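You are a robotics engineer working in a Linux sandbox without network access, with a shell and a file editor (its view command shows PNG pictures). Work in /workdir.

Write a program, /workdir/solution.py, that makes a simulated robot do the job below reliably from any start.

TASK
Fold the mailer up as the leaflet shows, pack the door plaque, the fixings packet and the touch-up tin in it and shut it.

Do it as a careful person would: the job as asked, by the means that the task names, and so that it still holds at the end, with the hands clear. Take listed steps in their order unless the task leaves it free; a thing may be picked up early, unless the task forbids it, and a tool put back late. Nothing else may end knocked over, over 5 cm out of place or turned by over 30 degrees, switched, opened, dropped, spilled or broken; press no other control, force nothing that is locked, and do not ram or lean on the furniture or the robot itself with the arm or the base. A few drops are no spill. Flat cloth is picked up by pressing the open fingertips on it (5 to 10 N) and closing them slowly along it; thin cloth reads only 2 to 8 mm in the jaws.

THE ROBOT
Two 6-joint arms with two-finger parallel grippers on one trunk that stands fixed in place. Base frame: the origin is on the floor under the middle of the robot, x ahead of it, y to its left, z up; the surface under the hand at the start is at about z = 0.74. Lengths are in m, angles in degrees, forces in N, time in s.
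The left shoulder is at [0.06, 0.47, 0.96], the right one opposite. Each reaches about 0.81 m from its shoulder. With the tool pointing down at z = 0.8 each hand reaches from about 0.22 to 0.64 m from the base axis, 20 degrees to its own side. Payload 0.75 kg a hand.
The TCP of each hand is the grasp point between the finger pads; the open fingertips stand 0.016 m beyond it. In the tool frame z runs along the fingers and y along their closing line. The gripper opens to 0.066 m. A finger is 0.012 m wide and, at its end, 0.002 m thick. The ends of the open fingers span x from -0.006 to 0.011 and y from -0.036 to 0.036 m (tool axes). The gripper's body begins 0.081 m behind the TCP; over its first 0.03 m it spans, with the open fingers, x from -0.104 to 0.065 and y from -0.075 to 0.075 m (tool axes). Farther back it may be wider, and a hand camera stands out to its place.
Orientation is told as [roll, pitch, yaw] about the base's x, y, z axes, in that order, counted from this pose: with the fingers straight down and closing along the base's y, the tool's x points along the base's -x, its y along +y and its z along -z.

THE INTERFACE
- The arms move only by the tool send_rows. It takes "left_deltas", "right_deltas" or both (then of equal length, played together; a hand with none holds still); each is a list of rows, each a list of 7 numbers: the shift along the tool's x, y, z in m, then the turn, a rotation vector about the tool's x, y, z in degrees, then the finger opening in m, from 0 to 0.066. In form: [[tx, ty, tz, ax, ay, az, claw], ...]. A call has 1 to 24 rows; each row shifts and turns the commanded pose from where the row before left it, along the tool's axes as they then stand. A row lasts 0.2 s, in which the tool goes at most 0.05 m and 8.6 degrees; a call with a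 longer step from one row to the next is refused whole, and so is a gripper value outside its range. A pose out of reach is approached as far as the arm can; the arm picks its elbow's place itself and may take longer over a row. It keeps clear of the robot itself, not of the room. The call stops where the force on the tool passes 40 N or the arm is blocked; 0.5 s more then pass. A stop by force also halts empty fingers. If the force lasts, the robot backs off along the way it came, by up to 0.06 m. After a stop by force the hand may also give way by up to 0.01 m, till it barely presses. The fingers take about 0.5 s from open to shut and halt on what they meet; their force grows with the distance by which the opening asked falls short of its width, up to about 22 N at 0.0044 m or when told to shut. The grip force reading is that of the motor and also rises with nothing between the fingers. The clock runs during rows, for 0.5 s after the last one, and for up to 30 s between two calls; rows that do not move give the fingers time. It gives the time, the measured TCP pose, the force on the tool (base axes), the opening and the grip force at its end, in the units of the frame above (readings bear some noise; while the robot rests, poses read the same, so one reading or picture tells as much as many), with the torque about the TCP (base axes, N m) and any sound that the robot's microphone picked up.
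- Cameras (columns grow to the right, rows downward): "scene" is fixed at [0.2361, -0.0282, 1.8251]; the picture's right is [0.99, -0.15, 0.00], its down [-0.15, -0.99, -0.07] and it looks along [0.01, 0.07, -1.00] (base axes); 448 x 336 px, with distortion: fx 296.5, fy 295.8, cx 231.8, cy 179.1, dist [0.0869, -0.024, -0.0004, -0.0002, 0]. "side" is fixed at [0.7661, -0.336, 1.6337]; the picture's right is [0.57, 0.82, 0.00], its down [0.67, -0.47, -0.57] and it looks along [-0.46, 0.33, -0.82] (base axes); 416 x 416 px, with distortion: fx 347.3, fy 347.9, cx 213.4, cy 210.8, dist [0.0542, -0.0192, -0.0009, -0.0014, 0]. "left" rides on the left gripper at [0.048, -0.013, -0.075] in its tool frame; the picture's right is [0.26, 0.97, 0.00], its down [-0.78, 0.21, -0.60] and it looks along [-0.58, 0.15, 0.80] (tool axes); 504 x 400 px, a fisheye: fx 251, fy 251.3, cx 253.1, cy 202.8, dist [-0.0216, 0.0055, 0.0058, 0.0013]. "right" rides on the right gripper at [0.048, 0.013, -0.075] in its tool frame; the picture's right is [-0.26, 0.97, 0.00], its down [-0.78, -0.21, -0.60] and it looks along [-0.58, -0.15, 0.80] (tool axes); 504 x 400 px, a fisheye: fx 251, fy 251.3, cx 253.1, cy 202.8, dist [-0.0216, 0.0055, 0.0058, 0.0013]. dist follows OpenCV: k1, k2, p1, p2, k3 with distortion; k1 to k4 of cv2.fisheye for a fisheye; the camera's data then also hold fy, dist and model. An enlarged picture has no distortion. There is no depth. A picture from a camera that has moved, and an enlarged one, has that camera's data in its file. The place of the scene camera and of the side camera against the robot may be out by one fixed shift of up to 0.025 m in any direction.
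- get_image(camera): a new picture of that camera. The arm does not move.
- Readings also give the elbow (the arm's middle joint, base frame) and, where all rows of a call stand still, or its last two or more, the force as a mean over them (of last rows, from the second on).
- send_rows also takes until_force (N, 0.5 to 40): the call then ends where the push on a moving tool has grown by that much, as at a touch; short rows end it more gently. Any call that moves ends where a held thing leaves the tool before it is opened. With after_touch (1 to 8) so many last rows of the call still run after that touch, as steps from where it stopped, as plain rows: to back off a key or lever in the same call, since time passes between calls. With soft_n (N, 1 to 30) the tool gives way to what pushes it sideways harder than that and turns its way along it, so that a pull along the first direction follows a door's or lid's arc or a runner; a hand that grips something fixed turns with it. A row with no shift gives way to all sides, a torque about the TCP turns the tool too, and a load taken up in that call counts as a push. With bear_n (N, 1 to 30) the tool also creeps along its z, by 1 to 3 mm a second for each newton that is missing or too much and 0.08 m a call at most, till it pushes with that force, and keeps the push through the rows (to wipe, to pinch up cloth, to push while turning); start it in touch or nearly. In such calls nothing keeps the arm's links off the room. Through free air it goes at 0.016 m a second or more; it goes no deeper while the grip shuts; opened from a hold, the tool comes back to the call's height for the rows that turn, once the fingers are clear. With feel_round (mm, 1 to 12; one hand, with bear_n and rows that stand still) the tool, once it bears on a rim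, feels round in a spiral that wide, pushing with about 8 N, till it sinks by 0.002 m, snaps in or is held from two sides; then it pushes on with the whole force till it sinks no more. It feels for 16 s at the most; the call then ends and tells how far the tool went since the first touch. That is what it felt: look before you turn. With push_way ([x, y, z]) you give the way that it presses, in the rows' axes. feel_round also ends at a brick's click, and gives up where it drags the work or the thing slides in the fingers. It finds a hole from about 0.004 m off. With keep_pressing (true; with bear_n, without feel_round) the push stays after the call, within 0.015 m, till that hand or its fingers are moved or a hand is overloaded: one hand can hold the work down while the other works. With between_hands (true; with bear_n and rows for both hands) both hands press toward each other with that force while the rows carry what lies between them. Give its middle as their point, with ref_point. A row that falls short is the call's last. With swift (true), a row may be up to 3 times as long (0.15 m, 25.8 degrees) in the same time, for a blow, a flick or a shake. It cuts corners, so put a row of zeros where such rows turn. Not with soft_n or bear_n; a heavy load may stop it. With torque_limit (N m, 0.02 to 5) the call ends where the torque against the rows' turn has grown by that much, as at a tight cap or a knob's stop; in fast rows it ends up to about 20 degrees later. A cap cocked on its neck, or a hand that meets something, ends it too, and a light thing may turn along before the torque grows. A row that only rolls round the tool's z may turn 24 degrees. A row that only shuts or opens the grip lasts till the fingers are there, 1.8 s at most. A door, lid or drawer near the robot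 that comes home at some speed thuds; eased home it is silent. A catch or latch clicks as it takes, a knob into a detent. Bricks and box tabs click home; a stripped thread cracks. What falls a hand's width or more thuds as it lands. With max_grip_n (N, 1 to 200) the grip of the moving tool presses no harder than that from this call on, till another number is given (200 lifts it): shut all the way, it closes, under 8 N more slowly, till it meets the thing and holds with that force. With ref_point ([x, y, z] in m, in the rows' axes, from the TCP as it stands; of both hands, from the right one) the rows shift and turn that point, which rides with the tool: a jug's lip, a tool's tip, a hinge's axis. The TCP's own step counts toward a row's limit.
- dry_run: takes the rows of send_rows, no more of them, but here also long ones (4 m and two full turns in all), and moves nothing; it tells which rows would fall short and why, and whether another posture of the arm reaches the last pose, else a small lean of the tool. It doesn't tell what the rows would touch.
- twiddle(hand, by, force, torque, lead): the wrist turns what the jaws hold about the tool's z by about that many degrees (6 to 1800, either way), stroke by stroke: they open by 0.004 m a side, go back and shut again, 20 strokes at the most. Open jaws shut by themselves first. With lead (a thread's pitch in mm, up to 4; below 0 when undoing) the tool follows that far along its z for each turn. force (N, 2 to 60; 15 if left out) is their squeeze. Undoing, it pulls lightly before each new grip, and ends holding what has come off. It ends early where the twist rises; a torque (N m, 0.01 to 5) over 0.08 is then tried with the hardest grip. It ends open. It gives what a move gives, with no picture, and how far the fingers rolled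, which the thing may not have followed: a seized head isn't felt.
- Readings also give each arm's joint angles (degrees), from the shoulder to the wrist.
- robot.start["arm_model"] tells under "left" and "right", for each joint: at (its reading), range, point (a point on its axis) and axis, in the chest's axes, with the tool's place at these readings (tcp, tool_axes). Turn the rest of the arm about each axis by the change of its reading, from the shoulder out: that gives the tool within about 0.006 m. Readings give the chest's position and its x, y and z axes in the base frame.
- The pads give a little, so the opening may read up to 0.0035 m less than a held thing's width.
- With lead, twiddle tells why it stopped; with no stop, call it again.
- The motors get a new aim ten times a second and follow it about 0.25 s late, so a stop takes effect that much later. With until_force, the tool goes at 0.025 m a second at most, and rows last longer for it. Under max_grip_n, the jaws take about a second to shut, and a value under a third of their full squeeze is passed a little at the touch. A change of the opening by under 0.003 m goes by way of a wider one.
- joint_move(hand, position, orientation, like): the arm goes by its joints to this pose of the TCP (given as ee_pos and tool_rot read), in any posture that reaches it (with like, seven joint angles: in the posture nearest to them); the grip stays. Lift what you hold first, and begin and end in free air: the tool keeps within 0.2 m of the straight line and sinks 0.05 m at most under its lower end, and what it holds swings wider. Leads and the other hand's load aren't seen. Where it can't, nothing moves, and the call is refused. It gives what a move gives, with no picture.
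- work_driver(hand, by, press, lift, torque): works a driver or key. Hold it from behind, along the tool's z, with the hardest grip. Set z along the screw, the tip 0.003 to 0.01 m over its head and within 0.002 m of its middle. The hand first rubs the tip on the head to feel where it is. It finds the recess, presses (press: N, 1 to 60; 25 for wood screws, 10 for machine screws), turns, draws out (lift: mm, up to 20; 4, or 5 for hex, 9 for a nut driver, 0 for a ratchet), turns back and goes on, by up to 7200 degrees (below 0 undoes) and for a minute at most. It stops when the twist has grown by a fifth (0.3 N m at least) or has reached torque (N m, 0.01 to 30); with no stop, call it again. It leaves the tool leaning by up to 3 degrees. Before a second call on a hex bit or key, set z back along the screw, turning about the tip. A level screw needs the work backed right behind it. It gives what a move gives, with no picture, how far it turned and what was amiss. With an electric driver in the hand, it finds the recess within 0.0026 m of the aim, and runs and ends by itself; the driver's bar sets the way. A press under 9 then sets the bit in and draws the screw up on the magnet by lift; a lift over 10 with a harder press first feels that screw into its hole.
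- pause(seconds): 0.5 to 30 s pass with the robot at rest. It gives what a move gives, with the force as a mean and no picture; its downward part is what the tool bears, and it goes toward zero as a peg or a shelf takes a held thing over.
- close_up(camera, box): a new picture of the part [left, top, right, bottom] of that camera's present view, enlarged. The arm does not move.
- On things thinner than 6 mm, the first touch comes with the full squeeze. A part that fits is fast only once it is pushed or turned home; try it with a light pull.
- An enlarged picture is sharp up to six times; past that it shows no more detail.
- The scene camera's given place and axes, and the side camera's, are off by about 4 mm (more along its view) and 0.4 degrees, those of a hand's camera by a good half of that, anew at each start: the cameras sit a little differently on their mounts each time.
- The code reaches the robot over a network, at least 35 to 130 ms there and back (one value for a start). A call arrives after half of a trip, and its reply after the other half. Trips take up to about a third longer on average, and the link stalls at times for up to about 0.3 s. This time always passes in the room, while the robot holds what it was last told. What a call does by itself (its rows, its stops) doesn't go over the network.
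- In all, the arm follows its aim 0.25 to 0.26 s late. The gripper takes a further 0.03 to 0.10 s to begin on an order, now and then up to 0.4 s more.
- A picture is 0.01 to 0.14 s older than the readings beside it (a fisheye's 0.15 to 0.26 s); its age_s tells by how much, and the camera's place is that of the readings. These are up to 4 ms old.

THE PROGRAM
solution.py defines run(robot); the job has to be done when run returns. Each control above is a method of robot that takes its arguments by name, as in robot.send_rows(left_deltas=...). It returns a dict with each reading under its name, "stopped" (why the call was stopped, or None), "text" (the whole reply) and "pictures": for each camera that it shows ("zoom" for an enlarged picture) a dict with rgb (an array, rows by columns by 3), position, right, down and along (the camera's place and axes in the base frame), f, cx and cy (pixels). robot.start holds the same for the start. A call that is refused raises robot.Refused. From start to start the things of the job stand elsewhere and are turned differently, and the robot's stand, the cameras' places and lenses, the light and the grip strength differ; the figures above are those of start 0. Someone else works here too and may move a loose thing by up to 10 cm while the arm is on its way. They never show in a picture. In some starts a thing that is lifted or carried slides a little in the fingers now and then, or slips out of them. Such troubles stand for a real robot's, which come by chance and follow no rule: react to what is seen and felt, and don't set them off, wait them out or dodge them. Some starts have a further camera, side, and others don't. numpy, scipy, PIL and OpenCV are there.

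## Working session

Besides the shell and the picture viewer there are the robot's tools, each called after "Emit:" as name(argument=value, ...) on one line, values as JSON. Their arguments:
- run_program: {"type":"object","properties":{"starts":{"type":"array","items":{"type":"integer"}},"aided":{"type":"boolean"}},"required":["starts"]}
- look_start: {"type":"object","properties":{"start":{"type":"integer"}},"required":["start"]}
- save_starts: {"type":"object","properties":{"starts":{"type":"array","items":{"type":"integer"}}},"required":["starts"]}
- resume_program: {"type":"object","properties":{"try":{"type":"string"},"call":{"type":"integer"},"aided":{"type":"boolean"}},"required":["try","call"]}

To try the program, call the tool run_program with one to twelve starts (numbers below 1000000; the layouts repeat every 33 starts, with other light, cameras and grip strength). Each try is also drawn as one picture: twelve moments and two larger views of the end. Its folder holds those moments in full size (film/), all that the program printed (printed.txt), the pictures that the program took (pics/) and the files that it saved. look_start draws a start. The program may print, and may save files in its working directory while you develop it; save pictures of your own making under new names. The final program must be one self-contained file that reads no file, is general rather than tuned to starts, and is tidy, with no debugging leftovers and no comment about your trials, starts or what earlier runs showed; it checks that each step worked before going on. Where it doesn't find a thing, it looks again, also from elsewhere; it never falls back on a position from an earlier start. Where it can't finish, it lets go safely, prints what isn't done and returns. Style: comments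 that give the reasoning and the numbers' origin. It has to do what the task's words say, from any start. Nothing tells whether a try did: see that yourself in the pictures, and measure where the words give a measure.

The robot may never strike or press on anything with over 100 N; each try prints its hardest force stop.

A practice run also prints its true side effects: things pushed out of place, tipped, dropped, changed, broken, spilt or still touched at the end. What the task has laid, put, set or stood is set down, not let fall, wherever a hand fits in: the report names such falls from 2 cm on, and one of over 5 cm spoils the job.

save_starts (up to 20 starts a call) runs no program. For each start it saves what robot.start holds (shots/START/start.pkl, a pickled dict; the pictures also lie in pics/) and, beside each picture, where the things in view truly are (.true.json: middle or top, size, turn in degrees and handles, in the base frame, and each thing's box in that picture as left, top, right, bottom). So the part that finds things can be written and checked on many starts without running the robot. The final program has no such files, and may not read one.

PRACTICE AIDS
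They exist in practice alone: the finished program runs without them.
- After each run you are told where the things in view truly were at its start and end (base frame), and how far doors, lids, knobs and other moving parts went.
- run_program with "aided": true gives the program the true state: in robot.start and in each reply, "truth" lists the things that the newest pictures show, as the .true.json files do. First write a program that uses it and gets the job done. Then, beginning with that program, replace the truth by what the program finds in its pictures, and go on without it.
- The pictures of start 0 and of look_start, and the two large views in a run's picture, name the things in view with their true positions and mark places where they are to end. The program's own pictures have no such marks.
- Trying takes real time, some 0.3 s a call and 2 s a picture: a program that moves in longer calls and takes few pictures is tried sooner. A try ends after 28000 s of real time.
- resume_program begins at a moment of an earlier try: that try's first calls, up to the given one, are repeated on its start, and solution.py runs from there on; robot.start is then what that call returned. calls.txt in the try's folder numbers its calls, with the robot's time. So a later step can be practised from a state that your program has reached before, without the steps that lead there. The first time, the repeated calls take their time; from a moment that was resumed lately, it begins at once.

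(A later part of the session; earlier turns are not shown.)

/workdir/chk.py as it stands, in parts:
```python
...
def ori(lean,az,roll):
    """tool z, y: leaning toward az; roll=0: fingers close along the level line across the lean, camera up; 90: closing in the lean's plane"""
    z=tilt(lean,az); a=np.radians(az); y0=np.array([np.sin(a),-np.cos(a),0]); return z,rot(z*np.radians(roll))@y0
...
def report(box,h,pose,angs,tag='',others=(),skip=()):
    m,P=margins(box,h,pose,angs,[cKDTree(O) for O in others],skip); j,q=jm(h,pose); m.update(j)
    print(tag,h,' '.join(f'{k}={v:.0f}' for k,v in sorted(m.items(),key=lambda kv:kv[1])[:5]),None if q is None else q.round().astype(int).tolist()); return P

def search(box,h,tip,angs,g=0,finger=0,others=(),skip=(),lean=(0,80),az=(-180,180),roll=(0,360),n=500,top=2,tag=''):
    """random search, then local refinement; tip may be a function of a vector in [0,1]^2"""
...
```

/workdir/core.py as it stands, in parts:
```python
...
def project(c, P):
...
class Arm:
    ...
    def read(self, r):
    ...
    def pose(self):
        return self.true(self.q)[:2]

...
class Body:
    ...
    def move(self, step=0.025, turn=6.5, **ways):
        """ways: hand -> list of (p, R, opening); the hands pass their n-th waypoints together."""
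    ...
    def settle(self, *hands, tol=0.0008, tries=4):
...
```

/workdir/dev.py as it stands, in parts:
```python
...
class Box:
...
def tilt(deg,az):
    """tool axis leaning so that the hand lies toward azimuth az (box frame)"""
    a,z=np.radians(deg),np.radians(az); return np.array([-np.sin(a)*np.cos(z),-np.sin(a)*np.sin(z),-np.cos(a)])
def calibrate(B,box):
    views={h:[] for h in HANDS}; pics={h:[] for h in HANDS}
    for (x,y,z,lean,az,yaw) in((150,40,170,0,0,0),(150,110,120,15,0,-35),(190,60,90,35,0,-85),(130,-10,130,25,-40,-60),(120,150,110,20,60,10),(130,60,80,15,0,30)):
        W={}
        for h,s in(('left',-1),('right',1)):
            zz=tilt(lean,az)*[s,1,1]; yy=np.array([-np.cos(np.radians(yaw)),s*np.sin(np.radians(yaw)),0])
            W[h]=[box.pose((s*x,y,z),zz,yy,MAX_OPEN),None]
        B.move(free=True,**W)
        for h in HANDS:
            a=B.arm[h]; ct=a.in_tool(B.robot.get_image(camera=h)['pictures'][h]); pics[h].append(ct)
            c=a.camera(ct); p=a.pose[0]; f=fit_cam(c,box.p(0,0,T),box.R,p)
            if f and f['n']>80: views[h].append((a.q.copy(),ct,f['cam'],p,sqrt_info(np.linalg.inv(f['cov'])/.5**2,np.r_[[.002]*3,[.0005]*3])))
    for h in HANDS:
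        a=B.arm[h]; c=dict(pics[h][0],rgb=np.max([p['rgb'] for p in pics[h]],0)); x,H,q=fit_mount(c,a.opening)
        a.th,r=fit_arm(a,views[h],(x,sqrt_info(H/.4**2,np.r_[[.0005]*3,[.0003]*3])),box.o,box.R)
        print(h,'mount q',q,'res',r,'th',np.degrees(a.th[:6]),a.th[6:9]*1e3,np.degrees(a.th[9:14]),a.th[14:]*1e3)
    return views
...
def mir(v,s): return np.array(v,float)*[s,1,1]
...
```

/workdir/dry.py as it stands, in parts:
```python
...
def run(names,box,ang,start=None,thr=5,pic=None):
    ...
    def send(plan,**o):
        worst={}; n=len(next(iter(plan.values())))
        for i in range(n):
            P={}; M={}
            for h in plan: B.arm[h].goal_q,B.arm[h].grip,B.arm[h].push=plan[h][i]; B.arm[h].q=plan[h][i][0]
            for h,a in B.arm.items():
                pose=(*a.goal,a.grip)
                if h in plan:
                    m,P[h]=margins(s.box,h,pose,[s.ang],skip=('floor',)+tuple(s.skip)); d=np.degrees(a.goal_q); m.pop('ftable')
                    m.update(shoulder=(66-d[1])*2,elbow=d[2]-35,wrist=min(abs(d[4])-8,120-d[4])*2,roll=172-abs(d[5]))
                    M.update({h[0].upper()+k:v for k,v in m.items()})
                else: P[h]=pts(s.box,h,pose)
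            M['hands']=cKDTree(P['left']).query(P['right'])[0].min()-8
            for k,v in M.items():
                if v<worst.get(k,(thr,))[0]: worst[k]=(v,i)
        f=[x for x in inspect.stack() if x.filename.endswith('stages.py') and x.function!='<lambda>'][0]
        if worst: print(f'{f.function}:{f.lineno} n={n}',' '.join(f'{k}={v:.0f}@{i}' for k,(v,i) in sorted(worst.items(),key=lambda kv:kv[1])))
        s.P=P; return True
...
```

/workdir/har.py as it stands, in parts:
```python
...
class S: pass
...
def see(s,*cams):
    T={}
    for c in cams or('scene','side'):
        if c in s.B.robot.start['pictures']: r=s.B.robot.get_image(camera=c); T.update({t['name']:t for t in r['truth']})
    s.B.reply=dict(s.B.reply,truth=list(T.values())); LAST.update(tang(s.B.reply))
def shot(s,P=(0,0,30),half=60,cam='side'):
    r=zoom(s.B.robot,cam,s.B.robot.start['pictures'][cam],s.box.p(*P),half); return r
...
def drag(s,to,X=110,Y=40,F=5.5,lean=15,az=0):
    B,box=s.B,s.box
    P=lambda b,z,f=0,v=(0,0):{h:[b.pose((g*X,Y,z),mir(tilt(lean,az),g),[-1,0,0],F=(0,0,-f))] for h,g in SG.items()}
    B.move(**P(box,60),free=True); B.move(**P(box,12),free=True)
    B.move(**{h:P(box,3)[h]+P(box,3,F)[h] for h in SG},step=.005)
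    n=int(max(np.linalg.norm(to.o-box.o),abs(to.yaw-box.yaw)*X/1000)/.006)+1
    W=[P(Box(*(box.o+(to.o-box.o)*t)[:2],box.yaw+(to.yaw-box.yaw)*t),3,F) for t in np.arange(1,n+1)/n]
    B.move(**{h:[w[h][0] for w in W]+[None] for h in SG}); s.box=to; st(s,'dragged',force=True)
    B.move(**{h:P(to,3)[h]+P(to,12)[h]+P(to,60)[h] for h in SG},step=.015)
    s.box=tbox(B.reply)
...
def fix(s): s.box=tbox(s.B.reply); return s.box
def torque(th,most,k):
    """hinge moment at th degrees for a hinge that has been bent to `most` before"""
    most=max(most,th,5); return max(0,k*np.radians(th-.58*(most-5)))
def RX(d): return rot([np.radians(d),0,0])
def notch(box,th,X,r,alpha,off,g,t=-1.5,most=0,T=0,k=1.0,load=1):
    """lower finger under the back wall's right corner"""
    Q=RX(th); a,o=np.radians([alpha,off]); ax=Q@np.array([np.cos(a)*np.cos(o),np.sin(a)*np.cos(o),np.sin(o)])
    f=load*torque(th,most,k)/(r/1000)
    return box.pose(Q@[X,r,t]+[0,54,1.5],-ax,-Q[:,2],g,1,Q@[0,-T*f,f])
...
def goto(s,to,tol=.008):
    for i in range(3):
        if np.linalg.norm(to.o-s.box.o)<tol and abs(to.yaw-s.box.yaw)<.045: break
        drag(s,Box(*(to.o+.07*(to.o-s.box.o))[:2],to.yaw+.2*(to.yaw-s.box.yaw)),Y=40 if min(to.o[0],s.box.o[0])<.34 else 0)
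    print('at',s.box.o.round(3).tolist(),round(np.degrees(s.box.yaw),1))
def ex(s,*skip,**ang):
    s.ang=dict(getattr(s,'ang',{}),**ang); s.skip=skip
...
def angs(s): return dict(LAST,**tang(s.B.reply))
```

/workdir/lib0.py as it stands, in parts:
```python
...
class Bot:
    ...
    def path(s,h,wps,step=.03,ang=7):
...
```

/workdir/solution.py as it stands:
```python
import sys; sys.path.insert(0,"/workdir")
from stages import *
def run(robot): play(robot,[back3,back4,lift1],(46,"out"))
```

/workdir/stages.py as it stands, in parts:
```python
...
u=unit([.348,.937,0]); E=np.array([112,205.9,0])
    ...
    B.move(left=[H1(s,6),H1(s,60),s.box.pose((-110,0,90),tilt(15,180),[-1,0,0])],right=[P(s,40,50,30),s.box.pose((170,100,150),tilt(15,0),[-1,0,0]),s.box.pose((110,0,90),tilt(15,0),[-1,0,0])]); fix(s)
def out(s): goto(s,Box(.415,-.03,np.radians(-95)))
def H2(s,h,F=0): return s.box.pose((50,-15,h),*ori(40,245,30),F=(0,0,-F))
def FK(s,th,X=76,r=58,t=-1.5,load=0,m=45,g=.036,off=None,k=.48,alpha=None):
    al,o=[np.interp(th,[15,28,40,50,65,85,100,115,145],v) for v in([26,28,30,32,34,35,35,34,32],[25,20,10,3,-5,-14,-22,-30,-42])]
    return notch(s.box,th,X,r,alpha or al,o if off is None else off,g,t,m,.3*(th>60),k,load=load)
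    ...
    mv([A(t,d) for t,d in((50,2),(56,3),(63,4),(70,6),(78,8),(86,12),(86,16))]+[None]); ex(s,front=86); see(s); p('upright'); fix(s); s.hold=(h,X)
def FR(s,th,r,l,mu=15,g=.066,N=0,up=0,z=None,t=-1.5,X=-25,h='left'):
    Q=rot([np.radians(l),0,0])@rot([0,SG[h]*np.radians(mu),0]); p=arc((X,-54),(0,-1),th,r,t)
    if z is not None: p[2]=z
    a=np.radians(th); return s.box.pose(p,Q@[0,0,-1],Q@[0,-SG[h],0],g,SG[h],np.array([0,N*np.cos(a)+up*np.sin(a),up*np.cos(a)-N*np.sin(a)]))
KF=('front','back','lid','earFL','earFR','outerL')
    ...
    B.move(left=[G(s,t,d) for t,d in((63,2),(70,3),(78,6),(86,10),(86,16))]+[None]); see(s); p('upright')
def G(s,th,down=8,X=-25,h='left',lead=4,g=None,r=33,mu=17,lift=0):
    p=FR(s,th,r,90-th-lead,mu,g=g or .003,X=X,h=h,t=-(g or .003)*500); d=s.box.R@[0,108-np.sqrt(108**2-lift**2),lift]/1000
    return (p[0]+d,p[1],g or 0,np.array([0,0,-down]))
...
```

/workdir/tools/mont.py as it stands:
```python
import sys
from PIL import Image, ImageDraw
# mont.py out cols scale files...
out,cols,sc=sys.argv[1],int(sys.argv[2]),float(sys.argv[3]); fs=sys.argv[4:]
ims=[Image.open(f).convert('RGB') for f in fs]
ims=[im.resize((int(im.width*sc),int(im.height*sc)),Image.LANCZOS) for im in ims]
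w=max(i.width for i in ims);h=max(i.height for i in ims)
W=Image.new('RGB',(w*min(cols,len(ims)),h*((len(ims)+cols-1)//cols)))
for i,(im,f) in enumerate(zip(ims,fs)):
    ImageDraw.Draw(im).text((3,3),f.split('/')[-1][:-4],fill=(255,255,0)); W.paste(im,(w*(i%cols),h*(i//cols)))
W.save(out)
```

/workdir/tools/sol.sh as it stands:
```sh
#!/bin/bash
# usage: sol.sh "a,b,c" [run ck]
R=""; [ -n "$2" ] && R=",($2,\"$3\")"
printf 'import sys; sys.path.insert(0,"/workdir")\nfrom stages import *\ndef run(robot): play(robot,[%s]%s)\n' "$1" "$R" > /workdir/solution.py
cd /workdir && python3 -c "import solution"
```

View /workdir/view/a.png

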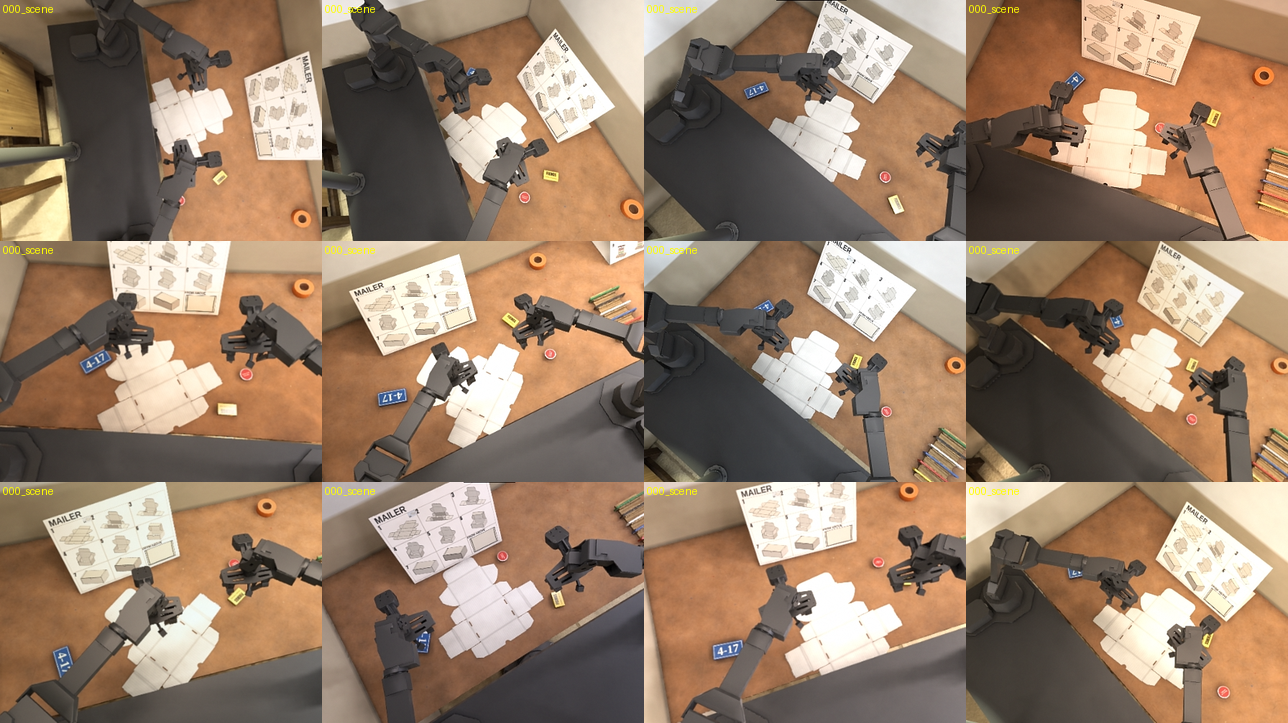

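```bash
cd /workdir; cat > /tmp/e.py <<'E'
import sys; sys.path.insert(0,'/workdir')
from dev import *
X,Y=np.meshgrid(np.arange(.85,.5,-.002),np.arange(.45,-.35,-.002),indexing='ij'); P=np.stack([X,Y,X*0+.74],-1).reshape(-1,3)
acc=np.zeros(X.shape); out=[]
for i in range(33):
    st=pickle.load(open(f'shots/{i}/start.pkl','rb')); c=st['pictures']['scene']; uv=project(c,P).reshape(*X.shape,2).astype(np.float32)
    im=cv2.remap(c['rgb'],uv,None,cv2.INTER_LINEAR)[...,::-1].copy()
    for x in(.6,.65): cv2.line(im,(0,int((.85-x)/.002)),(400,int((.85-x)/.002)),(0,255,0),1)
    cv2.line(im,(225,0),(225,200),(0,255,0),1); cv2.putText(im,str(i),(3,15),0,.6,(0,0,255),2); out.append(cv2.resize(im[40:],None,fx=.64,fy=.64,interpolation=cv2.INTER_AREA))
out+=[out[0]*0]*2
cv2.imwrite('view/a.png',np.vstack([np.hstack(out[i:i+5]) for i in range(0,35,5)]))
E
python3 /tmp/e.py
```

```text
(no output)
```

View /workdir/view/a.png

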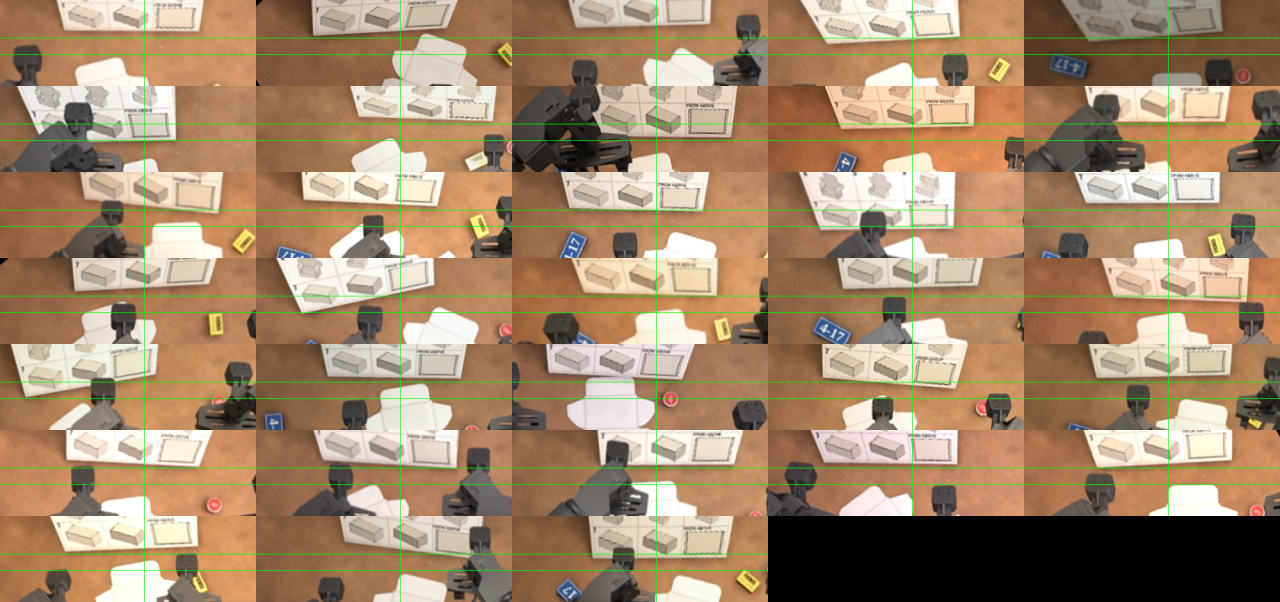

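```bash
cd /workdir; cat > /tmp/e.py <<'E'
import sys; sys.path.insert(0,'/workdir')
from chk import *
from har import RX
box=Box(.43,-.03,np.radians(-118))
if sys.argv[1]=='1':
    A=[dict(back=t,lid=-32,tuck=-15) for t in(135,150,163)]+[dict(nose=60,front=60,back=85,lid=-25)]
    search(box,'left',lambda u:(30+30*u[0],-97+10*u[1],3),A,skip=('front','floor','earFR','earFL'),lean=(25,55),az=(265,320),roll=(30,130),tag='H3',top=3,n=300)
    search(box,'left',lambda u:(30+25*u[0],-35+15*u[1],3),[dict(back=t,lid=-5) for t in(100,115,128)],skip=('front','floor','earFR','earFL'),lean=(15,50),az=(265,320),roll=(30,130),tag='H2',top=2,n=300)
else:
  for th,w in((50,12),(60,0),(70,0),(85,0)):
    search(box,'right',lambda u:RX(th)@[74+4*u[0],52+3*u[1],-6]+[0,54,1.5],[dict(back=th,lid=0,wingR=w)],lean=(50,85),az=(20,80),roll=(-40,70),tag=f'{th} {w}',top=1,n=250)
E
python3 /tmp/e.py 1 > /tmp/o1 & python3 /tmp/e.py 2 > /tmp/o2; wait; cat /tmp/o1 /tmp/o2
```

```text
H3 left [31, -88, 3] ori(27, 270, 91): tuck=1 stand=5 lid=8 back=15 [67, 45, 86, -32, 32, -27]
H3 left [36, -95, 3] ori(28, 265, 84): tuck=1 stand=2 lid=11 back=23 [67, 44, 89, -34, 28, -22]
H3 left [30, -90, 3] ori(29, 295, 68): tuck=0 wingR=0 earBR=1 stand=3 [70, 50, 76, -36, 48, 22]
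H2 left [39, -35, 3] ori(44, 269, 52): wingR=12 lid=12 table=14 tuck=15 [67, 50, 83, -70, 26, 45]
H2 left [51, -32, 3] ori(44, 265, 48): lid=11 table=11 wingR=13 stand=15 [67, 51, 82, -72, 24, 48]
50 12 right [78, 94, 40] ori(68, 58, -2): wingR=4 table=4 shoulder=4 lid=7 [17, 64, 62, 65, 87, -131]
60 0 right [74, 86, 46] ori(67, 58, -24): shoulder=8 wingR=8 table=8 lid=11 [18, 62, 64, 64, 86, -152]
70 0 right [78, 77, 48] ori(64, 60, -21): wingR=14 shoulder=14 earBR=15 back=16 [19, 59, 67, 61, 84, -149]
85 0 right [74, 65, 55] ori(58, 62, -19): roll=20 shoulder=20 wingR=21 back=23 [21, 56, 68, 57, 82, -145]
```

```bash
cd /workdir; cat > /tmp/e.py <<'E'
import sys; sys.path.insert(0,'/workdir')
from chk import *
from stages import *
box=Box(.43,-.03,np.radians(-118)); s=S(); s.box=box
if sys.argv[1]=='1':
  for th in (21,40,65,85,100,118):
    for off in (None,0,-10): report(box,'right',FK(s,th,off=off,t=-4),[dict(back=th,lid=0)],f'{th} {off}')
else:
  for th,w in((62,0),(85,0)):
   for r in ((40,140),(140,220),(220,320)):
    search(box,'right',lambda u:RX(th)@[74+4*u[0],52+3*u[1],-6]+[0,54,1.5],[dict(back=th,lid=0,wingR=w)],lean=(50,85),az=(20,80),roll=r,tag=f'{th} {w}',top=1,n=150)
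E
python3 /tmp/e.py 1 > /tmp/o1 & python3 /tmp/e.py 2 > /tmp/o2; wait; cat /tmp/o1 /tmp/o2
```

```text
21 None right back=0 earBR=0 wingR=0 table=6 lid=10 [21, 44, 103, 98, 48, 107]
21 0 right table=-32 ftable=-11 wingR=0 earBR=8 back=12 [15, 57, 94, 101, 73, 99]
21 -10 right table=-47 ftable=-28 wingR=0 shoulder=4 innerR=14 [14, 64, 88, 102, 84, 99]
40 None right earBR=0 wingR=0 back=4 lid=10 table=12 [21, 43, 106, 103, 51, 86]
40 0 right table=-1 wingR=0 earBR=9 back=12 lid=15 [18, 48, 101, 99, 63, 86]
40 -10 right table=-15 wingR=0 earBR=17 ftable=18 innerR=20 [15, 55, 95, 96, 74, 87]
65 None right wingR=0 table=11 earBR=13 back=17 lid=18 [22, 40, 108, 99, 51, 68]
65 0 right wingR=0 earBR=9 back=13 lid=14 table=15 [24, 37, 111, 104, 46, 65]
65 -10 right wingR=0 table=6 earBR=18 back=21 lid=21 [21, 42, 105, 95, 57, 70]
85 None right wingR=3 table=18 earBR=21 back=24 lid=24 [26, 36, 112, 99, 46, 54]
85 0 right wingR=0 earBR=10 back=13 lid=14 table=22 [32, 32, 119, 126, 34, 35]
85 -10 right wingR=0 earBR=18 table=20 back=21 lid=21 [27, 34, 114, 105, 42, 50]
100 None right wingR=3 table=26 earBR=27 lid=30 back=30 [28, 34, 113, 97, 41, 45]
100 0 right fore=-5 wingR=0 earBR=10 back=13 lid=14 [39, 31, 124, 155, 32, 1]
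100 -10 right wingR=0 earBR=18 back=21 lid=21 table=23 [34, 31, 120, 125, 33, 24]
118 None right wingR=0 earBR=25 table=31 innerR=35 lid=36 [32, 32, 115, 96, 34, 35]
118 0 right fore=-26 wingR=0 table=0 innerR=3 earBR=9 [47, 34, 127, -176, 42, -34]
118 -10 right fore=-10 wingR=0 table=11 innerR=14 earBR=17 [42, 32, 125, 160, 34, -18]
62 0 right [77, 85, 46] ori(74, 52, 40): wingR=7 table=7 shoulder=9 lid=16 [16, 62, 71, 73, 85, -93]
62 0 right [78, 85, 47] ori(54, 64, 154): wingR=0 lid=6 table=14 shoulder=14 [20, 59, 61, 52, 84, 31]
62 0 right [78, 85, 47] ori(68, 59, 288): wingR=5 table=5 roll=6 shoulder=8 [17, 62, 64, 64, 88, 159]
85 0 right [78, 65, 53] ori(70, 50, 40): wingR=20 table=21 shoulder=21 earBR=21 [18, 55, 80, 73, 79, -94]
85 0 right [78, 65, 55] ori(55, 65, 181): wingR=19 table=19 shoulder=19 lid=25 [22, 56, 66, 53, 83, 56]
85 0 right [77, 65, 55] ori(65, 57, 271): wingR=20 table=20 shoulder=20 roll=24 [19, 56, 74, 65, 81, 141]
```

```bash
cd /workdir; python3 - <<'E'
s=open('stages.py').read()
a=s.index("def out(s)"); b=s.index("def FR(s,th")
s=s[:a]+'''def out(s): goto(s,Box(.43,-.03,np.radians(-118)))
def H2(s,h,F=0): return s.box.pose((40,-30,h),*ori(40,272,52),F=(0,0,-F))
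def FK(s,th,X=76,r=58,t=-1.5,load=0,m=45,g=None,off=None,k=.48,alpha=None):
    al,o,G=[np.interp(th,[15,28,40,50,65,85,100,120],v) for v in([26,28,30,31,31,30,29,28],[25,20,10,3,-5,-14,-20,-26],[.036]*5+[.042,.046,.048])]
    return notch(s.box,th,X,r,alpha or al,o if off is None else off,G if g is None else g,t,m,.3*(th>60),k,load=load)
def back3(s):
    B=s.B; p=lambda tag:st(s,tag,K,f=(None,1)); r0=angs(s)['back']; A=lambda *a,**k:FK(s,*a,**k)
    B.move(left=[H2(s,60),H2(s,30)],right=[A(r0,150,85,40),A(r0,125,80,-6)],free=True); see(s)
    B.move(left=[H2(s,14)],right=[A(r0,112,76,-9)],free=True); B.settle('left','right'); B.move(left=[H2(s,7),H2(s,7,14),None],step=.003); fix(s); p('held')
    B.move(right=[A(r0,76,57,-9),None],step=.008); p('in'); ex(s,'back','earBR','wingR',back=70,lid=0)
    B.move(right=[A(t,t=np.interp(t,[r0,50],[-9,-1.5]),load=1) for t in np.linspace(r0,70,10)[1:]]); p(70); ex(s,'back','earBR','wingR',back=122,lid=-5)
    B.move(right=[A(t,load=1) for t in np.linspace(75,122,9)]+[None]); p(122); ex(s,'back','earBR','wingR',back=65,lid=0)
    B.move(right=[A(t,m=122,load=1) for t in np.linspace(116,68,9)]+[A(65,t=-14),A(65,150,95,t=-14)]); see(s); p('rest'); fix(s)
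def H3(s,h,F=0): return s.box.pose((32,-90,h),*ori(28,272,88),F=(0,0,-F))
def TP(s,th,t=-3.5,load=0,m=122,back=0):
    X,l,az=[np.interp(th,[62,85,110,135,165],v) for v in([77,76,68,55,50],[69,62,50,38,25],[57,58,60,60,60])]
    z,y=ori(l,az,272); f=load*(torque(th,m,.48)+.2*np.clip((th-135)/25,0,1))/.053
    return s.box.pose(RX(th)@[X,53,t]+[0,54,1.5]-back*z,z,y,F=RX(th)@[0,-.3*f,f])
def back4(s):
    B=s.B; p=lambda tag:st(s,tag,K+('tuck',),f=(0,0),force=True); A=lambda *a,**k:TP(s,*a,**k); r0=angs(s)['back']; ex(s)
    B.move(left=[H2(s,7),H2(s,30),H3(s,30),H3(s,14)],right=[None,A(r0,-5,back=110),A(r0,-10,back=70)],free=True); B.move(left=[H3(s,7),H3(s,7,16),None],step=.003); p('held')
    B.move(right=[A(r0,-10),None],step=.015); p('behind'); ex(s,'back','earBR','wingR',back=125,lid=-10)
    B.move(right=[A(t,load=1) for t in np.linspace(r0,125,11)]); p(125)
    ex(s,'back',back=145,lid=-20)
    B.move(right=[A(t,load=1) for t in range(130,146,5)]); p(145); ex(s,'back',back=162,lid=-30,tuck=-15)
    B.move(right=[A(t,load=1) for t in (150,155,159,163)]+[None]*2); p(163); shot(s,(0,-40,60),80)
    B.move(right=[A(t,m=163,load=1) for t in np.linspace(158,82,13)]+[A(82,-12,back=90)]); ex(s,back=86,lid=-10,tuck=0); see(s); p('rest'); fix(s)
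def turned(s,pose,ph):
    Q=s.box.R@RX(ph)@s.box.R.T; c=s.box.p(0,-54,1.5); return (c+Q@(pose[0]-c),Q@pose[1],*pose[2:])
def CP(s,th,g,X=74,r=53,off=-8):
    """fork centred on the back wall's corner"""
    p=notch(s.box,th,X,r,33,off,g or .003,-(g or .003)*500,load=0); return (*p[:2],g)
def lift1(s):
    B=s.B; p=lambda tag:st(s,tag,K,f=(0,0),force=True); th=angs(s)['back']; A=lambda *a,**k:CP(s,th,*a,**k)
    B.move(right=[A(.036,175,105),A(.036,150,95)],free=True); ex(s,'back','lid','earBR','wingR')
    B.move(right=[A(.036),None,A(0),None,None,None],step=.015); p('pinched'); print(B.arm['right'].opening)
    def L(a): return turned(s,CP(s,th,0,off=-8-a/4),a)
    B.move(right=[L(a) for a in range(5,31,5)]); p(30)
    B.move(right=[L(a) for a in range(35,66,5)]+[None]); p(65); shot(s,(40,0,30),90)
    B.move(right=[L(a) for a in range(60,34,-5)]); p(35)
    B.move(left=[H3(s,7),H3(s,25),s.box.pose((0,-130,70),*ori(25,272,88))],step=.015); p('off')
    B.move(right=[L(a) for a in range(30,-1,-5)]+[None]); see(s); p('down'); fix(s); ex(s,'back','lid','earBR','wingR',front=30); s.th=th
def grip0(s):
    B=s.B; h,X='left',-50; mv=lambda W,**k:B.move(**{h:W},**k); A=lambda *a,**k:G(s,*a,X=X,h=h,**k); th=angs(s)['front']; p=lambda tag:st(s,tag,KF,f=(0,0),force=True); sk=s.skip
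    def O(th,r,g,t=1.5,back=0):
        q=FR(s,th,r,34,GMU,g=.003,X=X,t=t-3); return (q[0]+q[1]@[0,(g-.003)/2,-back],q[1],g)
    mv([O(th,38,.03,6,.06),O(th,38,.03,6,.04)],free=True); ex(s,'front',*sk); p('before')
    mv([O(th,38,.03,5),None],step=.012); p('round')
    mv([O(th,38,.016),O(38,36,.012),O(46,35,.008),O(54,34,.004),A(56,0,lead=0),None,None]); p('pinched'); print(B.arm[h].opening)
    mv([A(t,d) for t,d in((63,4),(70,6),(78,8),(86,12),(86,16))]+[None]); ex(s,*s.skip,front=86); p('upright'); s.hold=(h,X)
    B.move(right=[CP(s,s.th,.036),None,CP(s,s.th,.036,160,100)],step=.015); see(s); p('let go'); fix(s)
GMU=0
'''+s[b:]
s=s.replace("r=33,mu=17,lift=0):\n","r=33,mu=None,lift=0):\n    mu=np.interp(th,[56,86],[GMU,17]) if mu is None else mu\n")
open('stages.py','w').write(s)
E
cat > /tmp/d.py <<'E'
import sys; sys.path.insert(0,'/workdir')
from dry import *
run(sys.argv[1],Box(.43,-.03,np.radians(-118)),dict(back=21,lid=10,front=0),lambda s:dict(left=s.box.pose((-110,0,90),tilt(15,180),[-1,0,0]),right=s.box.pose((110,0,90),tilt(15,0),[-1,0,0])))
E
python3 /tmp/d.py back3,back4,lift1,grip0 2>&1 | cut -c1-250
```

```text
back3:36 n=7 RwingR=0@2 RearBR=0@4 Rtable=1@5
back3:37 n=9 Rlid=0@1 Rtable=5@8
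back3:39 n=14 Rtable=-0@9
back4:48 n=6 Rtable=4@4
back4:52 n=6 Rroll=2@3
back4:53 n=17 Rroll=4@0
0.0662
Traceback (most recent call last):
  File "/tmp/d.py", line 3, in <module>
    run(sys.argv[1],Box(.43,-.03,np.radians(-118)),dict(back=21,lid=10,front=0),lambda s:dict(left=s.box.pose((-110,0,90),tilt(15,180),[-1,0,0]),right=s.box.pose((110,0,90),tilt(15,0),[-1,0,0])))
    ~~~^^^^^^^^^^^^^^^^^^^^^^^^^^^^^^^^^^^^^^^^^^^^^^^^^^^^^^^^^^^^^^^^^^^^^^^^^^^^^^^^^^^^^^^^^^^^^^^^^^^^^^^^^^^^^^^^^^^^^^^^^^^^^^^^^^^^^^^^^^^^^^^^^^^^^^^^^^^^^^^^^^^^^^^^^^^^^^^^^^^^^^^^^^^^
  File "/workdir/dry.py", line 32, in run
    for n in names.split(','): getattr(stages,n)(s)
                               ~~~~~~~~~~~~~~~~~^^^
  File "/workdir/stages.py", line 65, in lift1
    B.move(right=[L(a) for a in range(35,66,5)]+[None]); p(65); shot(s,(40,0,30),90)
    ~~~~~~^^^^^^^^^^^^^^^^^^^^^^^^^^^^^^^^^^^^^^^^^^^^^
  File "/workdir/core.py", line 221, in move
    raise Trouble(f"the {h} hand cannot reach {np.round(p + dp * k / n, 3)} {q if q is None else np.degrees(q).round()}")
core.Trouble: the right hand cannot reach [ 0.36 -0.09  0.87] [ 52.  16. 127. 186.  15. -53.]
```

```bash
cd /workdir; grep -E "pinched|tilted|under|let go" runs/048_start27/printed.txt | head -5; python3 - <<'E'
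s=open('stages.py').read()
a=s.index("def turned(s"); b=s.index("def FR(s,th")
s=s[:a]+'''def pitched(s,pose,ph):
    Q=s.box.R@RX(-ph)@s.box.R.T; c=s.box.p(0,54,1.5); return (c+Q@(pose[0]-c),Q@pose[1],*pose[2:])
def CP(s,th,g,X=77,r=51,off=0):
    """fork centred on the back wall's corner"""
    p=notch(s.box,th,X,r,34,off,g or .003,-(g or .003)*500,load=0); return (*p[:2],g)
def tilt2(s):
    B=s.B; p=lambda tag:st(s,tag,KF+('wingR',),f=(0,0),force=True); th=angs(s)['back']; A=lambda *a,**k:CP(s,th,*a,**k); X=-50; W=36
    def L(ph,fr,*a,**k): return pitched(s,G(s,fr,*a,X=X,mu=-5,**k),ph)
    B.move(right=[A(.036,175,115,off=-10),A(.036,150,100,off=-5)],free=True); ex(s,'back','lid','earBR','wingR')
    B.move(right=[A(.036),None,A(0),None,None,None],step=.015); p('pinched'); print(B.arm['right'].opening)
    B.move(left=[H3(s,7),H3(s,25),s.box.pose((0,-130,80),*ori(25,272,88)),L(W+3,0,0,lead=8,g=.066,r=95)],free=True); ex(s,*s.skip,pitch=W)
    B.move(right=[CP(s,th-a,0) for a in np.linspace(0,W,9)[1:]]+[None]); see(s); p('tilted'); shot(s,(0,-40,60),90); ex(s,'front',*s.skip)
    B.move(left=[L(W+3,0,0,lead=8,g=.066),None,L(W+4,0,0,lead=6),None,None,None],step=.015); p('pinched'); print(B.arm['left'].opening)
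    B.move(right=[CP(s,th-W,.036),None,CP(s,th-W,.036,150,100),CP(s,th-W+15,.036,185,125)],step=.015); p('let go'); ex(s,'front',pitch=0,front=50)
    B.move(left=[L(W*(1-t),50*t,3*t,lead=4) for t in np.linspace(0,1,9)[1:]]); p('down'); ex(s,'front',front=86)
    B.move(left=[G(s,t,d,X=X) for t,d in((56,4),(63,5),(70,6),(78,8),(86,12),(86,16))]+[None]); see(s); p('upright'); s.hold=('left',X); fix(s)
GMU=-5
'''+s[b:]
s=s.replace("[69,62,50,38,25],[57,58,60,60,60])]\n    z,y=ori(l,az,272)","[69,62,50,38,28],[57,58,60,60,60])]\n    z,y=ori(l,az,272-max(th-110,0)*.4)")
open('stages.py','w').write(s)
E
python3 /tmp/d.py back3,back4,tilt2 2>&1 | cut -c1-250
```

```text
pinched 98s L[52,-16,7] R[77,72,49] M[-2,-2,1]-0 t0 back=72.7 earFL=0.1 earFR=0.1 front=0.2 lid=-23.8
tilted 103s L[-27,-130,39] R[72,88,42] M[-8,3,15]-1 t12 back=65.7 earFL=0.1 earFR=0.1 front=0.2 lid=-23.5 outerL=0.8
under 105s L[-26,-98,5] R[72,88,43] M[-8,3,14]-1 t11 back=64.9 earFL=0.1 earFR=0.1 front=0.2 lid=-23.7 outerL=0.9
let go 108s L[-25,-98,6] R[140,109,80] M[-4,5,10]-3 t9 back=69.9 earFL=0.1 earFR=0.1 front=0.2 lid=-17.6 outerL=0.7
pinched 125s L[-25,-65,30]F[1,3,6] R[5,-10,8]F[-4,3,18] M[-4,6,1]-4 t0 back=68.7 earFL=0.1 earFR=0.1 front=59.5 lid=-17.4 outerL=0.5
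back3:36 n=7 RwingR=0@2 RearBR=0@4 Rtable=1@5
back3:37 n=9 Rlid=0@1 Rtable=5@8
back3:39 n=14 Rtable=-0@9
back4:48 n=6 Rtable=4@4
0.0662
tilt2:64 n=14 Lstand=4@7
tilt2:65 n=9 Rtable=-5@7 RinnerR=4@0
0.0662
tilt2:67 n=12 Rtable=-5@0
```

```bash
cd /workdir; sed -i 's/X=-50; W=36/X=-50; W=32/; s/\[CP(s,th-a,0) for a in np.linspace(0,W,9)/[CP(s,th-a,0,off=a\/10) for a in np.linspace(0,W,9)/; s/CP(s,th-W,.036),None,CP(s,th-W,.036,150,100)/CP(s,th-W,.03,off=3),None,CP(s,th-W,.03,150,100,off=3)/; s/L(W+3,0,0,lead=8,g=.066,r=95)/L(W,0,0,lead=12,g=.066,r=95)/; s/L(W+3,0,0,lead=8,g=.066),None,L(W+4,0,0,lead=6)/L(W,0,0,lead=12,g=.066),None,L(W+2,0,0,lead=8)/' stages.py; python3 /tmp/d.py back3,back4,tilt2 2>&1 | cut -c1-250;  tools/sol.sh out,back3,back4,tilt2 43 back2
```

```text
back3:36 n=7 RwingR=0@2 RearBR=0@4 Rtable=1@5
back3:37 n=9 Rlid=0@1 Rtable=5@8
back3:39 n=14 Rtable=-0@9
back4:48 n=6 Rtable=4@4
0.0662
tilt2:64 n=15 Lstand=4@7
tilt2:65 n=9 Rtable=1@7
0.0662
tilt2:67 n=12 Rtable=0@0
```

Emit:
resume_program(try="043_start27", call=24, aided=true)

```text
start 27: the program crashed; ended at 54 s after 3 calls; force stops 0; side effects: mailer right side is still touched; mailer left side is still touched; picture: runs/055_start27/film.png
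truly, at the start (base frame, m): mailer middle [0.324, -0.002, 0.741], turned -87.0 degrees; door plaque middle [0.3, 0.336, 0.748], turned 127.0 degrees; mailer inside top [0.328, -0.002, 0.743], turned -87.0 degrees; fixings packet middle [0.381, -0.291, 0.748], turned 132.0 degrees; touch-up tin middle [0.486, -0.314, 0.748], turned -162.0 degrees; mailer left back ear middle [0.403, 0.116, 0.741], turned to 0.0 degrees (shut 90.0, open 0.0); mailer left lid wing middle [0.49, 0.112, 0.741], turned to 0.0 degrees (shut 90.0, open 0.0); mailer left outer wall middle [0.317, 0.124, 0.741], turned to -0.0 degrees (shut 90.0, open 0.0); mailer left wall top middle [0.316, 0.16, 0.741], turned to 0.0 degrees (shut 90.0, open 0.0); mailer back wall middle [0.41, 0.002, 0.741], turned to -0.0 degrees (shut 90.0, open 0.0); mailer left inner wall middle [0.314, 0.195, 0.741], turned to 0.0 degrees (shut 90.0, open 0.0); mailer lid middle [0.495, 0.006, 0.741], turned to -0.0 degrees (shut 90.0, open 0.0); mailer left front ear middle [0.233, 0.107, 0.741], turned to -0.0 degrees (shut 90.0, open 0.0); mailer tuck flap middle [0.576, 0.011, 0.741], turned to -0.0 degrees (shut 90.0, open 0.0); mailer front wall middle [0.238, -0.006, 0.741], turned to 0.0 degrees (shut 90.0, open 0.0); mailer right back ear middle [0.414, -0.111, 0.741], turned to 0.0 degrees (shut 90.0, open 0.0)
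truly, at the end (base frame, m): mailer middle [0.304, -0.026, 0.741], turned -111.0 degrees; door plaque middle [0.3, 0.336, 0.748], turned 127.0 degrees; mailer inside top [0.308, -0.027, 0.743], turned -111.0 degrees; fixings packet middle [0.381, -0.291, 0.748], turned 132.0 degrees; touch-up tin middle [0.486, -0.314, 0.748], turned -162.0 degrees; mailer right back ear middle [0.34, -0.162, 0.753], turned to 0.1 degrees (shut 90.0, open 0.0); mailer left back ear middle [0.422, 0.05, 0.753], turned to 0.1 degrees (shut 90.0, open 0.0); mailer left outer wall middle [0.35, 0.092, 0.741], turned to -0.0 degrees (shut 90.0, open 0.0); mailer right outer wall middle [0.259, -0.143, 0.741], turned to -0.0 degrees (shut 90.0, open 0.0); mailer left wall top middle [0.363, 0.125, 0.742], turned to 0.6 degrees (shut 90.0, open 0.0); mailer right wall top middle [0.246, -0.177, 0.741], turned to 0.1 degrees (shut 90.0, open 0.0); mailer left inner wall middle [0.375, 0.158, 0.742], turned to -0.1 degrees (shut 90.0, open 0.0); mailer right inner wall middle [0.233, -0.209, 0.742], turned to -0.0 degrees (shut 90.0, open 0.0); mailer right lid wing middle [0.413, -0.182, 0.795], turned to 1.4 degrees (shut 90.0, open 0.0); mailer back wall middle [0.383, -0.056, 0.754], turned to 22.2 degrees (shut 90.0, open 0.0); mailer left lid wing middle [0.49, 0.016, 0.794], turned to 0.0 degrees (shut 90.0, open 0.0)
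truly, parts that move: mailer left back ear turns from 90 (shut) to 0 (open) degrees: 0 at the start, 0 to 0.1 on the way, 0.1 at the end; mailer left lid wing turns from 90 (shut) to 0 (open) degrees: 0 at the start, 0 to 0 on the way, 0 at the end; mailer left outer wall turns from 90 (shut) to 0 (open) degrees: -0 at the start, -0 to -0 on the way, -0 at the end; mailer left wall top turns from 90 (shut) to 0 (open) degrees: 0 at the start, 0 to 0.6 on the way, 0.6 at the end; mailer back wall turns from 90 (shut) to 0 (open) degrees: -0 at the start, -0 to 23 on the way, 22.2 at the end; mailer left inner wall turns from 90 (shut) to 0 (open) degrees: 0 at the start, -0.1 to 0 on the way, -0.1 at the end; mailer lid turns from 90 (shut) to 0 (open) degrees: -0 at the start, -0 to -0 on the way, -0 at the end; mailer left front ear turns from 90 (shut) to 0 (open) degrees: -0 at the start, -0 to 0.1 on the way, 0.1 at the end
RESUME MISMATCH 0.0015000000000000013
Traceback (most recent call last):
  File "solution.py", line 3, in run
    def run(robot): play(robot,[out,back3,back4,tilt2],(43,"back2"))
                    ~~~~^^^^^^^^^^^^^^^^^^^^^^^^^^^^^^^^^^^^^^^^^^^^
  File "/workdir/har.py", line 24, in play
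    f(s); save(s,f.__name__)
    ~^^^
  File "/workdir/stages.py", line 27, in out
    def out(s): goto(s,Box(.43,-.03,np.radians(-118)))
                ~~~~^^^^^^^^^^^^^^^^^^^^^^^^^^^^^^^^^^
  File "/workdir/har.py", line 78, in goto
    drag(s,Box(*(to.o+.07*(to.o-s.box.o))[:2],to.yaw+.2*(to.yaw-s.box.yaw)),Y=40 if min(to.o[0],s.box.o[0])<.34 else 0)
    ~~~~^^^^^^^^^^^^^^^^^^^^^^^^^^^^^^^^^^^^^^^^^^^^^^^^^^^^^^^^^^^^^^^^^^^^^^^^^^^^^^^^^^^^^^^^^^^^^^^^^^^^^^^^^^^^^^^
  File "/workdir/har.py", line 46, in drag
    B.move(**{h:[w[h][0] for w in W]+[None] for h in SG}); s.box=to; st(s,'dragged',force=True)
    ~~~~~~^^^^^^^^^^^^^^^^^^^^^^^^^^^^^^^^^^^^^^^^^^^^^^^
  File "/workdir/core.py", line 221, in move
    raise Trouble(f"the {h} hand cannot reach {np.round(p + dp * k / n, 3)} {q if q is None else np.degrees(q).round()}")
core.Trouble: the left hand cannot reach [0.51 0.05 0.76] [36. 72. 27. 21. 79.  9.]
```

```bash
cd /workdir; python3 - <<'E'
s=open('har.py').read()
s=s.replace("b.pose((g*X,Y,z),mir(tilt(lean,az),g),[-1,0,0],F=(0,0,-f))","b.pose((g*X,np.clip(Y-g*X*np.tan((box.yaw+to.yaw+np.pi)/2),-38,40),z),mir(tilt(lean,az),g),[-1,0,0],F=(0,0,-f))")
s=s.replace("Y=40 if min(to.o[0],s.box.o[0])<.34 else 0","Y=40 if max(to.o[0],s.box.o[0])<.34 else 0")
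open('har.py','w').write(s)
E
```

```text
(no output)
```

Emit:
resume_program(try="043_start27", call=24, aided=true)

```text
start 27: the program crashed; ended at 111 s after 36 calls; force stops 2, the hardest at 47 N; side effects: mailer front is still touched; mailer back is still touched; mailer flap is still touched; picture: runs/056_start27/film.png
truly, at the start (base frame, m): mailer middle [0.324, -0.002, 0.741], turned -87.0 degrees; door plaque middle [0.3, 0.336, 0.748], turned 127.0 degrees; mailer inside top [0.328, -0.002, 0.743], turned -87.0 degrees; fixings packet middle [0.381, -0.291, 0.748], turned 132.0 degrees; touch-up tin middle [0.486, -0.314, 0.748], turned -162.0 degrees; mailer left back ear middle [0.403, 0.116, 0.741], turned to 0.0 degrees (shut 90.0, open 0.0); mailer left lid wing middle [0.49, 0.112, 0.741], turned to 0.0 degrees (shut 90.0, open 0.0); mailer left outer wall middle [0.317, 0.124, 0.741], turned to -0.0 degrees (shut 90.0, open 0.0); mailer left wall top middle [0.316, 0.16, 0.741], turned to 0.0 degrees (shut 90.0, open 0.0); mailer back wall middle [0.41, 0.002, 0.741], turned to -0.0 degrees (shut 90.0, open 0.0); mailer left inner wall middle [0.314, 0.195, 0.741], turned to 0.0 degrees (shut 90.0, open 0.0); mailer lid middle [0.495, 0.006, 0.741], turned to -0.0 degrees (shut 90.0, open 0.0); mailer left front ear middle [0.233, 0.107, 0.741], turned to -0.0 degrees (shut 90.0, open 0.0); mailer tuck flap middle [0.576, 0.011, 0.741], turned to -0.0 degrees (shut 90.0, open 0.0); mailer front wall middle [0.238, -0.006, 0.741], turned to 0.0 degrees (shut 90.0, open 0.0); mailer right back ear middle [0.414, -0.111, 0.741], turned to 0.0 degrees (shut 90.0, open 0.0)
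truly, at the end (base frame, m): mailer middle [0.429, -0.024, 0.741], turned -116.0 degrees; door plaque middle [0.3, 0.336, 0.748], turned 127.0 degrees; mailer inside top [0.433, -0.025, 0.743], turned -116.0 degrees; fixings packet middle [0.377, -0.305, 0.748], turned 127.0 degrees; touch-up tin middle [0.468, -0.253, 0.748], turned -136.0 degrees; mailer front wall middle [0.352, 0.014, 0.742], turned to -0.0 degrees (shut 90.0, open 0.0); mailer right back ear middle [0.409, -0.14, 0.765], turned to -10.7 degrees (shut 90.0, open 0.0); mailer right outer wall middle [0.374, -0.137, 0.742], turned to 0.4 degrees (shut 90.0, open 0.0); mailer back wall middle [0.455, -0.037, 0.763], turned to 140.0 degrees (shut 90.0, open 0.0); mailer right lid wing middle [0.357, -0.106, 0.824], turned to -1.0 degrees (shut 90.0, open 0.0); mailer right front ear middle [0.303, -0.088, 0.742], turned to 0.1 degrees (shut 90.0, open 0.0); mailer lid middle [0.403, -0.011, 0.824], turned to -10.2 degrees (shut 90.0, open 0.0); mailer right wall top middle [0.358, -0.169, 0.742], turned to 0.6 degrees (shut 90.0, open 0.0); mailer tuck flap middle [0.357, 0.012, 0.886], turned to -1.1 degrees (shut 90.0, open 0.0); mailer right inner wall middle [0.342, -0.2, 0.743], turned to -0.1 degrees (shut 90.0, open 0.0); mailer left front ear middle [0.404, 0.116, 0.742], turned to 0.1 degrees (shut 90.0, open 0.0)
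truly, parts that move: mailer left back ear turns from 90 (shut) to 0 (open) degrees: 0 at the start, 0 to 0.1 on the way, 0.1 at the end; mailer left lid wing turns from 90 (shut) to 0 (open) degrees: 0 at the start, 0 to 0 on the way, 0 at the end; mailer left outer wall turns from 90 (shut) to 0 (open) degrees: -0 at the start, -0 to -0 on the way, 0 at the end; mailer left wall top turns from 90 (shut) to 0 (open) degrees: 0 at the start, 0 to 0.6 on the way, 0.3 at the end; mailer back wall turns from 90 (shut) to 0 (open) degrees: -0 at the start, -0 to 140.8 on the way, 140 at the end; mailer left inner wall turns from 90 (shut) to 0 (open) degrees: 0 at the start, -0.1 to 0 on the way, -0.1 at the end; mailer lid turns from 90 (shut) to 0 (open) degrees: -0 at the start, -10.8 to 9 on the way, -10.2 at the end; mailer left front ear turns from 90 (shut) to 0 (open) degrees: -0 at the start, -0 to 0.1 on the way, 0.1 at the end
.1 front=0.2 lid=9 wingR=1.3
in 84s R[73,122,23] M[0,0,1]+0 t0 back=25.1 earBR=0.1 front=0.2 lid=9 wingR=3.3
70 87s R[77,71,56] M[0,0,1]+0 t0 back=72.7 earBR=1.3 front=0.2 lid=8.2 wingR=-1
122 90s R[78,21,48] M[0,0,1]+0 t0 back=125.5 earBR=1 front=0.2 lid=1 wingR=-1
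rest 93s R[151,103,80] M[0,0,1]+0 t0 back=59.5 earBR=0.9 front=0.2 lid=8.6 wingR=-1
== back3 call 50
held 101s L[29,-93,3]F[-5,-5,22] R[113,138,55]F[-1,2,3] M[0,0,1]+0 t0 back=58.3 earBR=0.9 front=-0 lid=8.6 tuck=-0 wingR=-1
behind 103s L[29,-92,3]F[-3,-1,22] R[82,99,38]F[-4,19,9] M[0,0,1]+0 t0 back=58.2 earBR=0.9 front=-0 lid=8.6 tuck=-0 wingR=-1
125 106s L[29,-93,3]F[-3,-1,24] R[71,26,34]F[-6,15,0] M[0,0,1]+0 t0 back=134.9 earBR=-0.4 front=-0 lid=-1.7 tuck=-0.2 wingR=-1
145 107s L[29,-93,3]F[-2,-1,23] R[66,22,31]F[15,9,25] M[-1,0,1]+0 t0 back=140.8 earBR=-6.1 front=-0 lid=-10.8 tuck=-0.3 wingR=-1
   >> 108.4 ['stopped in row 3 (right hand): the force on the tool passed its limit at 47 N (the readings are from after the stop); the commanded pose is now the measured one']
163 108s L[28,-93,4]F[-1,-1,1] R[66,24,30]F[2,1,4] M[0,-1,1]+0 t0 back=139.1 earBR=-9.8 front=-0 lid=-8.2 tuck=-1 wingR=-1
   >> 110.4 ['stopped in row 7 (right hand): the force on the tool passed its limit at 40 N (the readings are from after the stop); the commanded pose is now the measured one']
rest 110s L[28,-93,5]F[1,-1,1] R[57,25,28]F[6,-2,4] M[-4,-4,1]+2 t0 back=140 earBR=-10.9 front=-0 lid=-10.3 tuck=-1.1 wingR=-1
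== back4 call 60
Traceback (most recent call last):
  File "solution.py", line 3, in run
    def run(robot): play(robot,[out,back3,back4,tilt2],(43,"back2"))
                    ~~~~^^^^^^^^^^^^^^^^^^^^^^^^^^^^^^^^^^^^^^^^^^^^
  File "/workdir/har.py", line 24, in play
    f(s); save(s,f.__name__)
    ~^^^
  File "/workdir/stages.py", line 62, in tilt2
    B.move(right=[A(.036,175,115,off=-10),A(.036,150,100,off=-5)],free=True); ex(s,'back','lid','earBR','wingR')
    ~~~~~~^^^^^^^^^^^^^^^^^^^^^^^^^^^^^^^^^^^^^^^^^^^^^^^^^^^^^^^^^^^^^^^^^^
  File "/workdir/core.py", line 221, in move
    raise Trouble(f"the {h} hand cannot reach {np.round(p + dp * k / n, 3)} {q if q is None else np.degrees(q).round()}")
core.Trouble: the right hand cannot reach [ 0.34 -0.16  0.81] [ 48.  19. 135. 180.  18. -34.]
```

```bash
cd /workdir; head -8 runs/056_start27/printed.txt; python3 tools/mont.py view/a.png 3 1 $(ls runs/056_start27/pics/*zoom.png) $(ls runs/056_start27/pics/*side.png | tail -2)
```

```text
RESUME MISMATCH 0.0015000000000000013
dragged 60s L[-108,-41,3]F[-2,-26,17] R[112,38,3]F[16,-9,17] M[2,-2,1]-1 t0 back=20.7 wingR=1.3
dragged 66s L[-110,-36,4]F[2,23,-3] R[111,41,4]F[-10,6,3] M[-1,2,1]-0 t0 back=20.8 wingR=1.3
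at [0.432, -0.03, 0.74] -118.2
== out call 34
held 82s R[110,129,22] M[0,0,1]+0 t0 back=20.7 earBR=0.1 front=0.2 lid=9 wingR=1.3
in 84s R[73,122,23] M[0,0,1]+0 t0 back=25.1 earBR=0.1 front=0.2 lid=9 wingR=3.3
70 87s R[77,71,56] M[0,0,1]+0 t0 back=72.7 earBR=1.3 front=0.2 lid=8.2 wingR=-1
```

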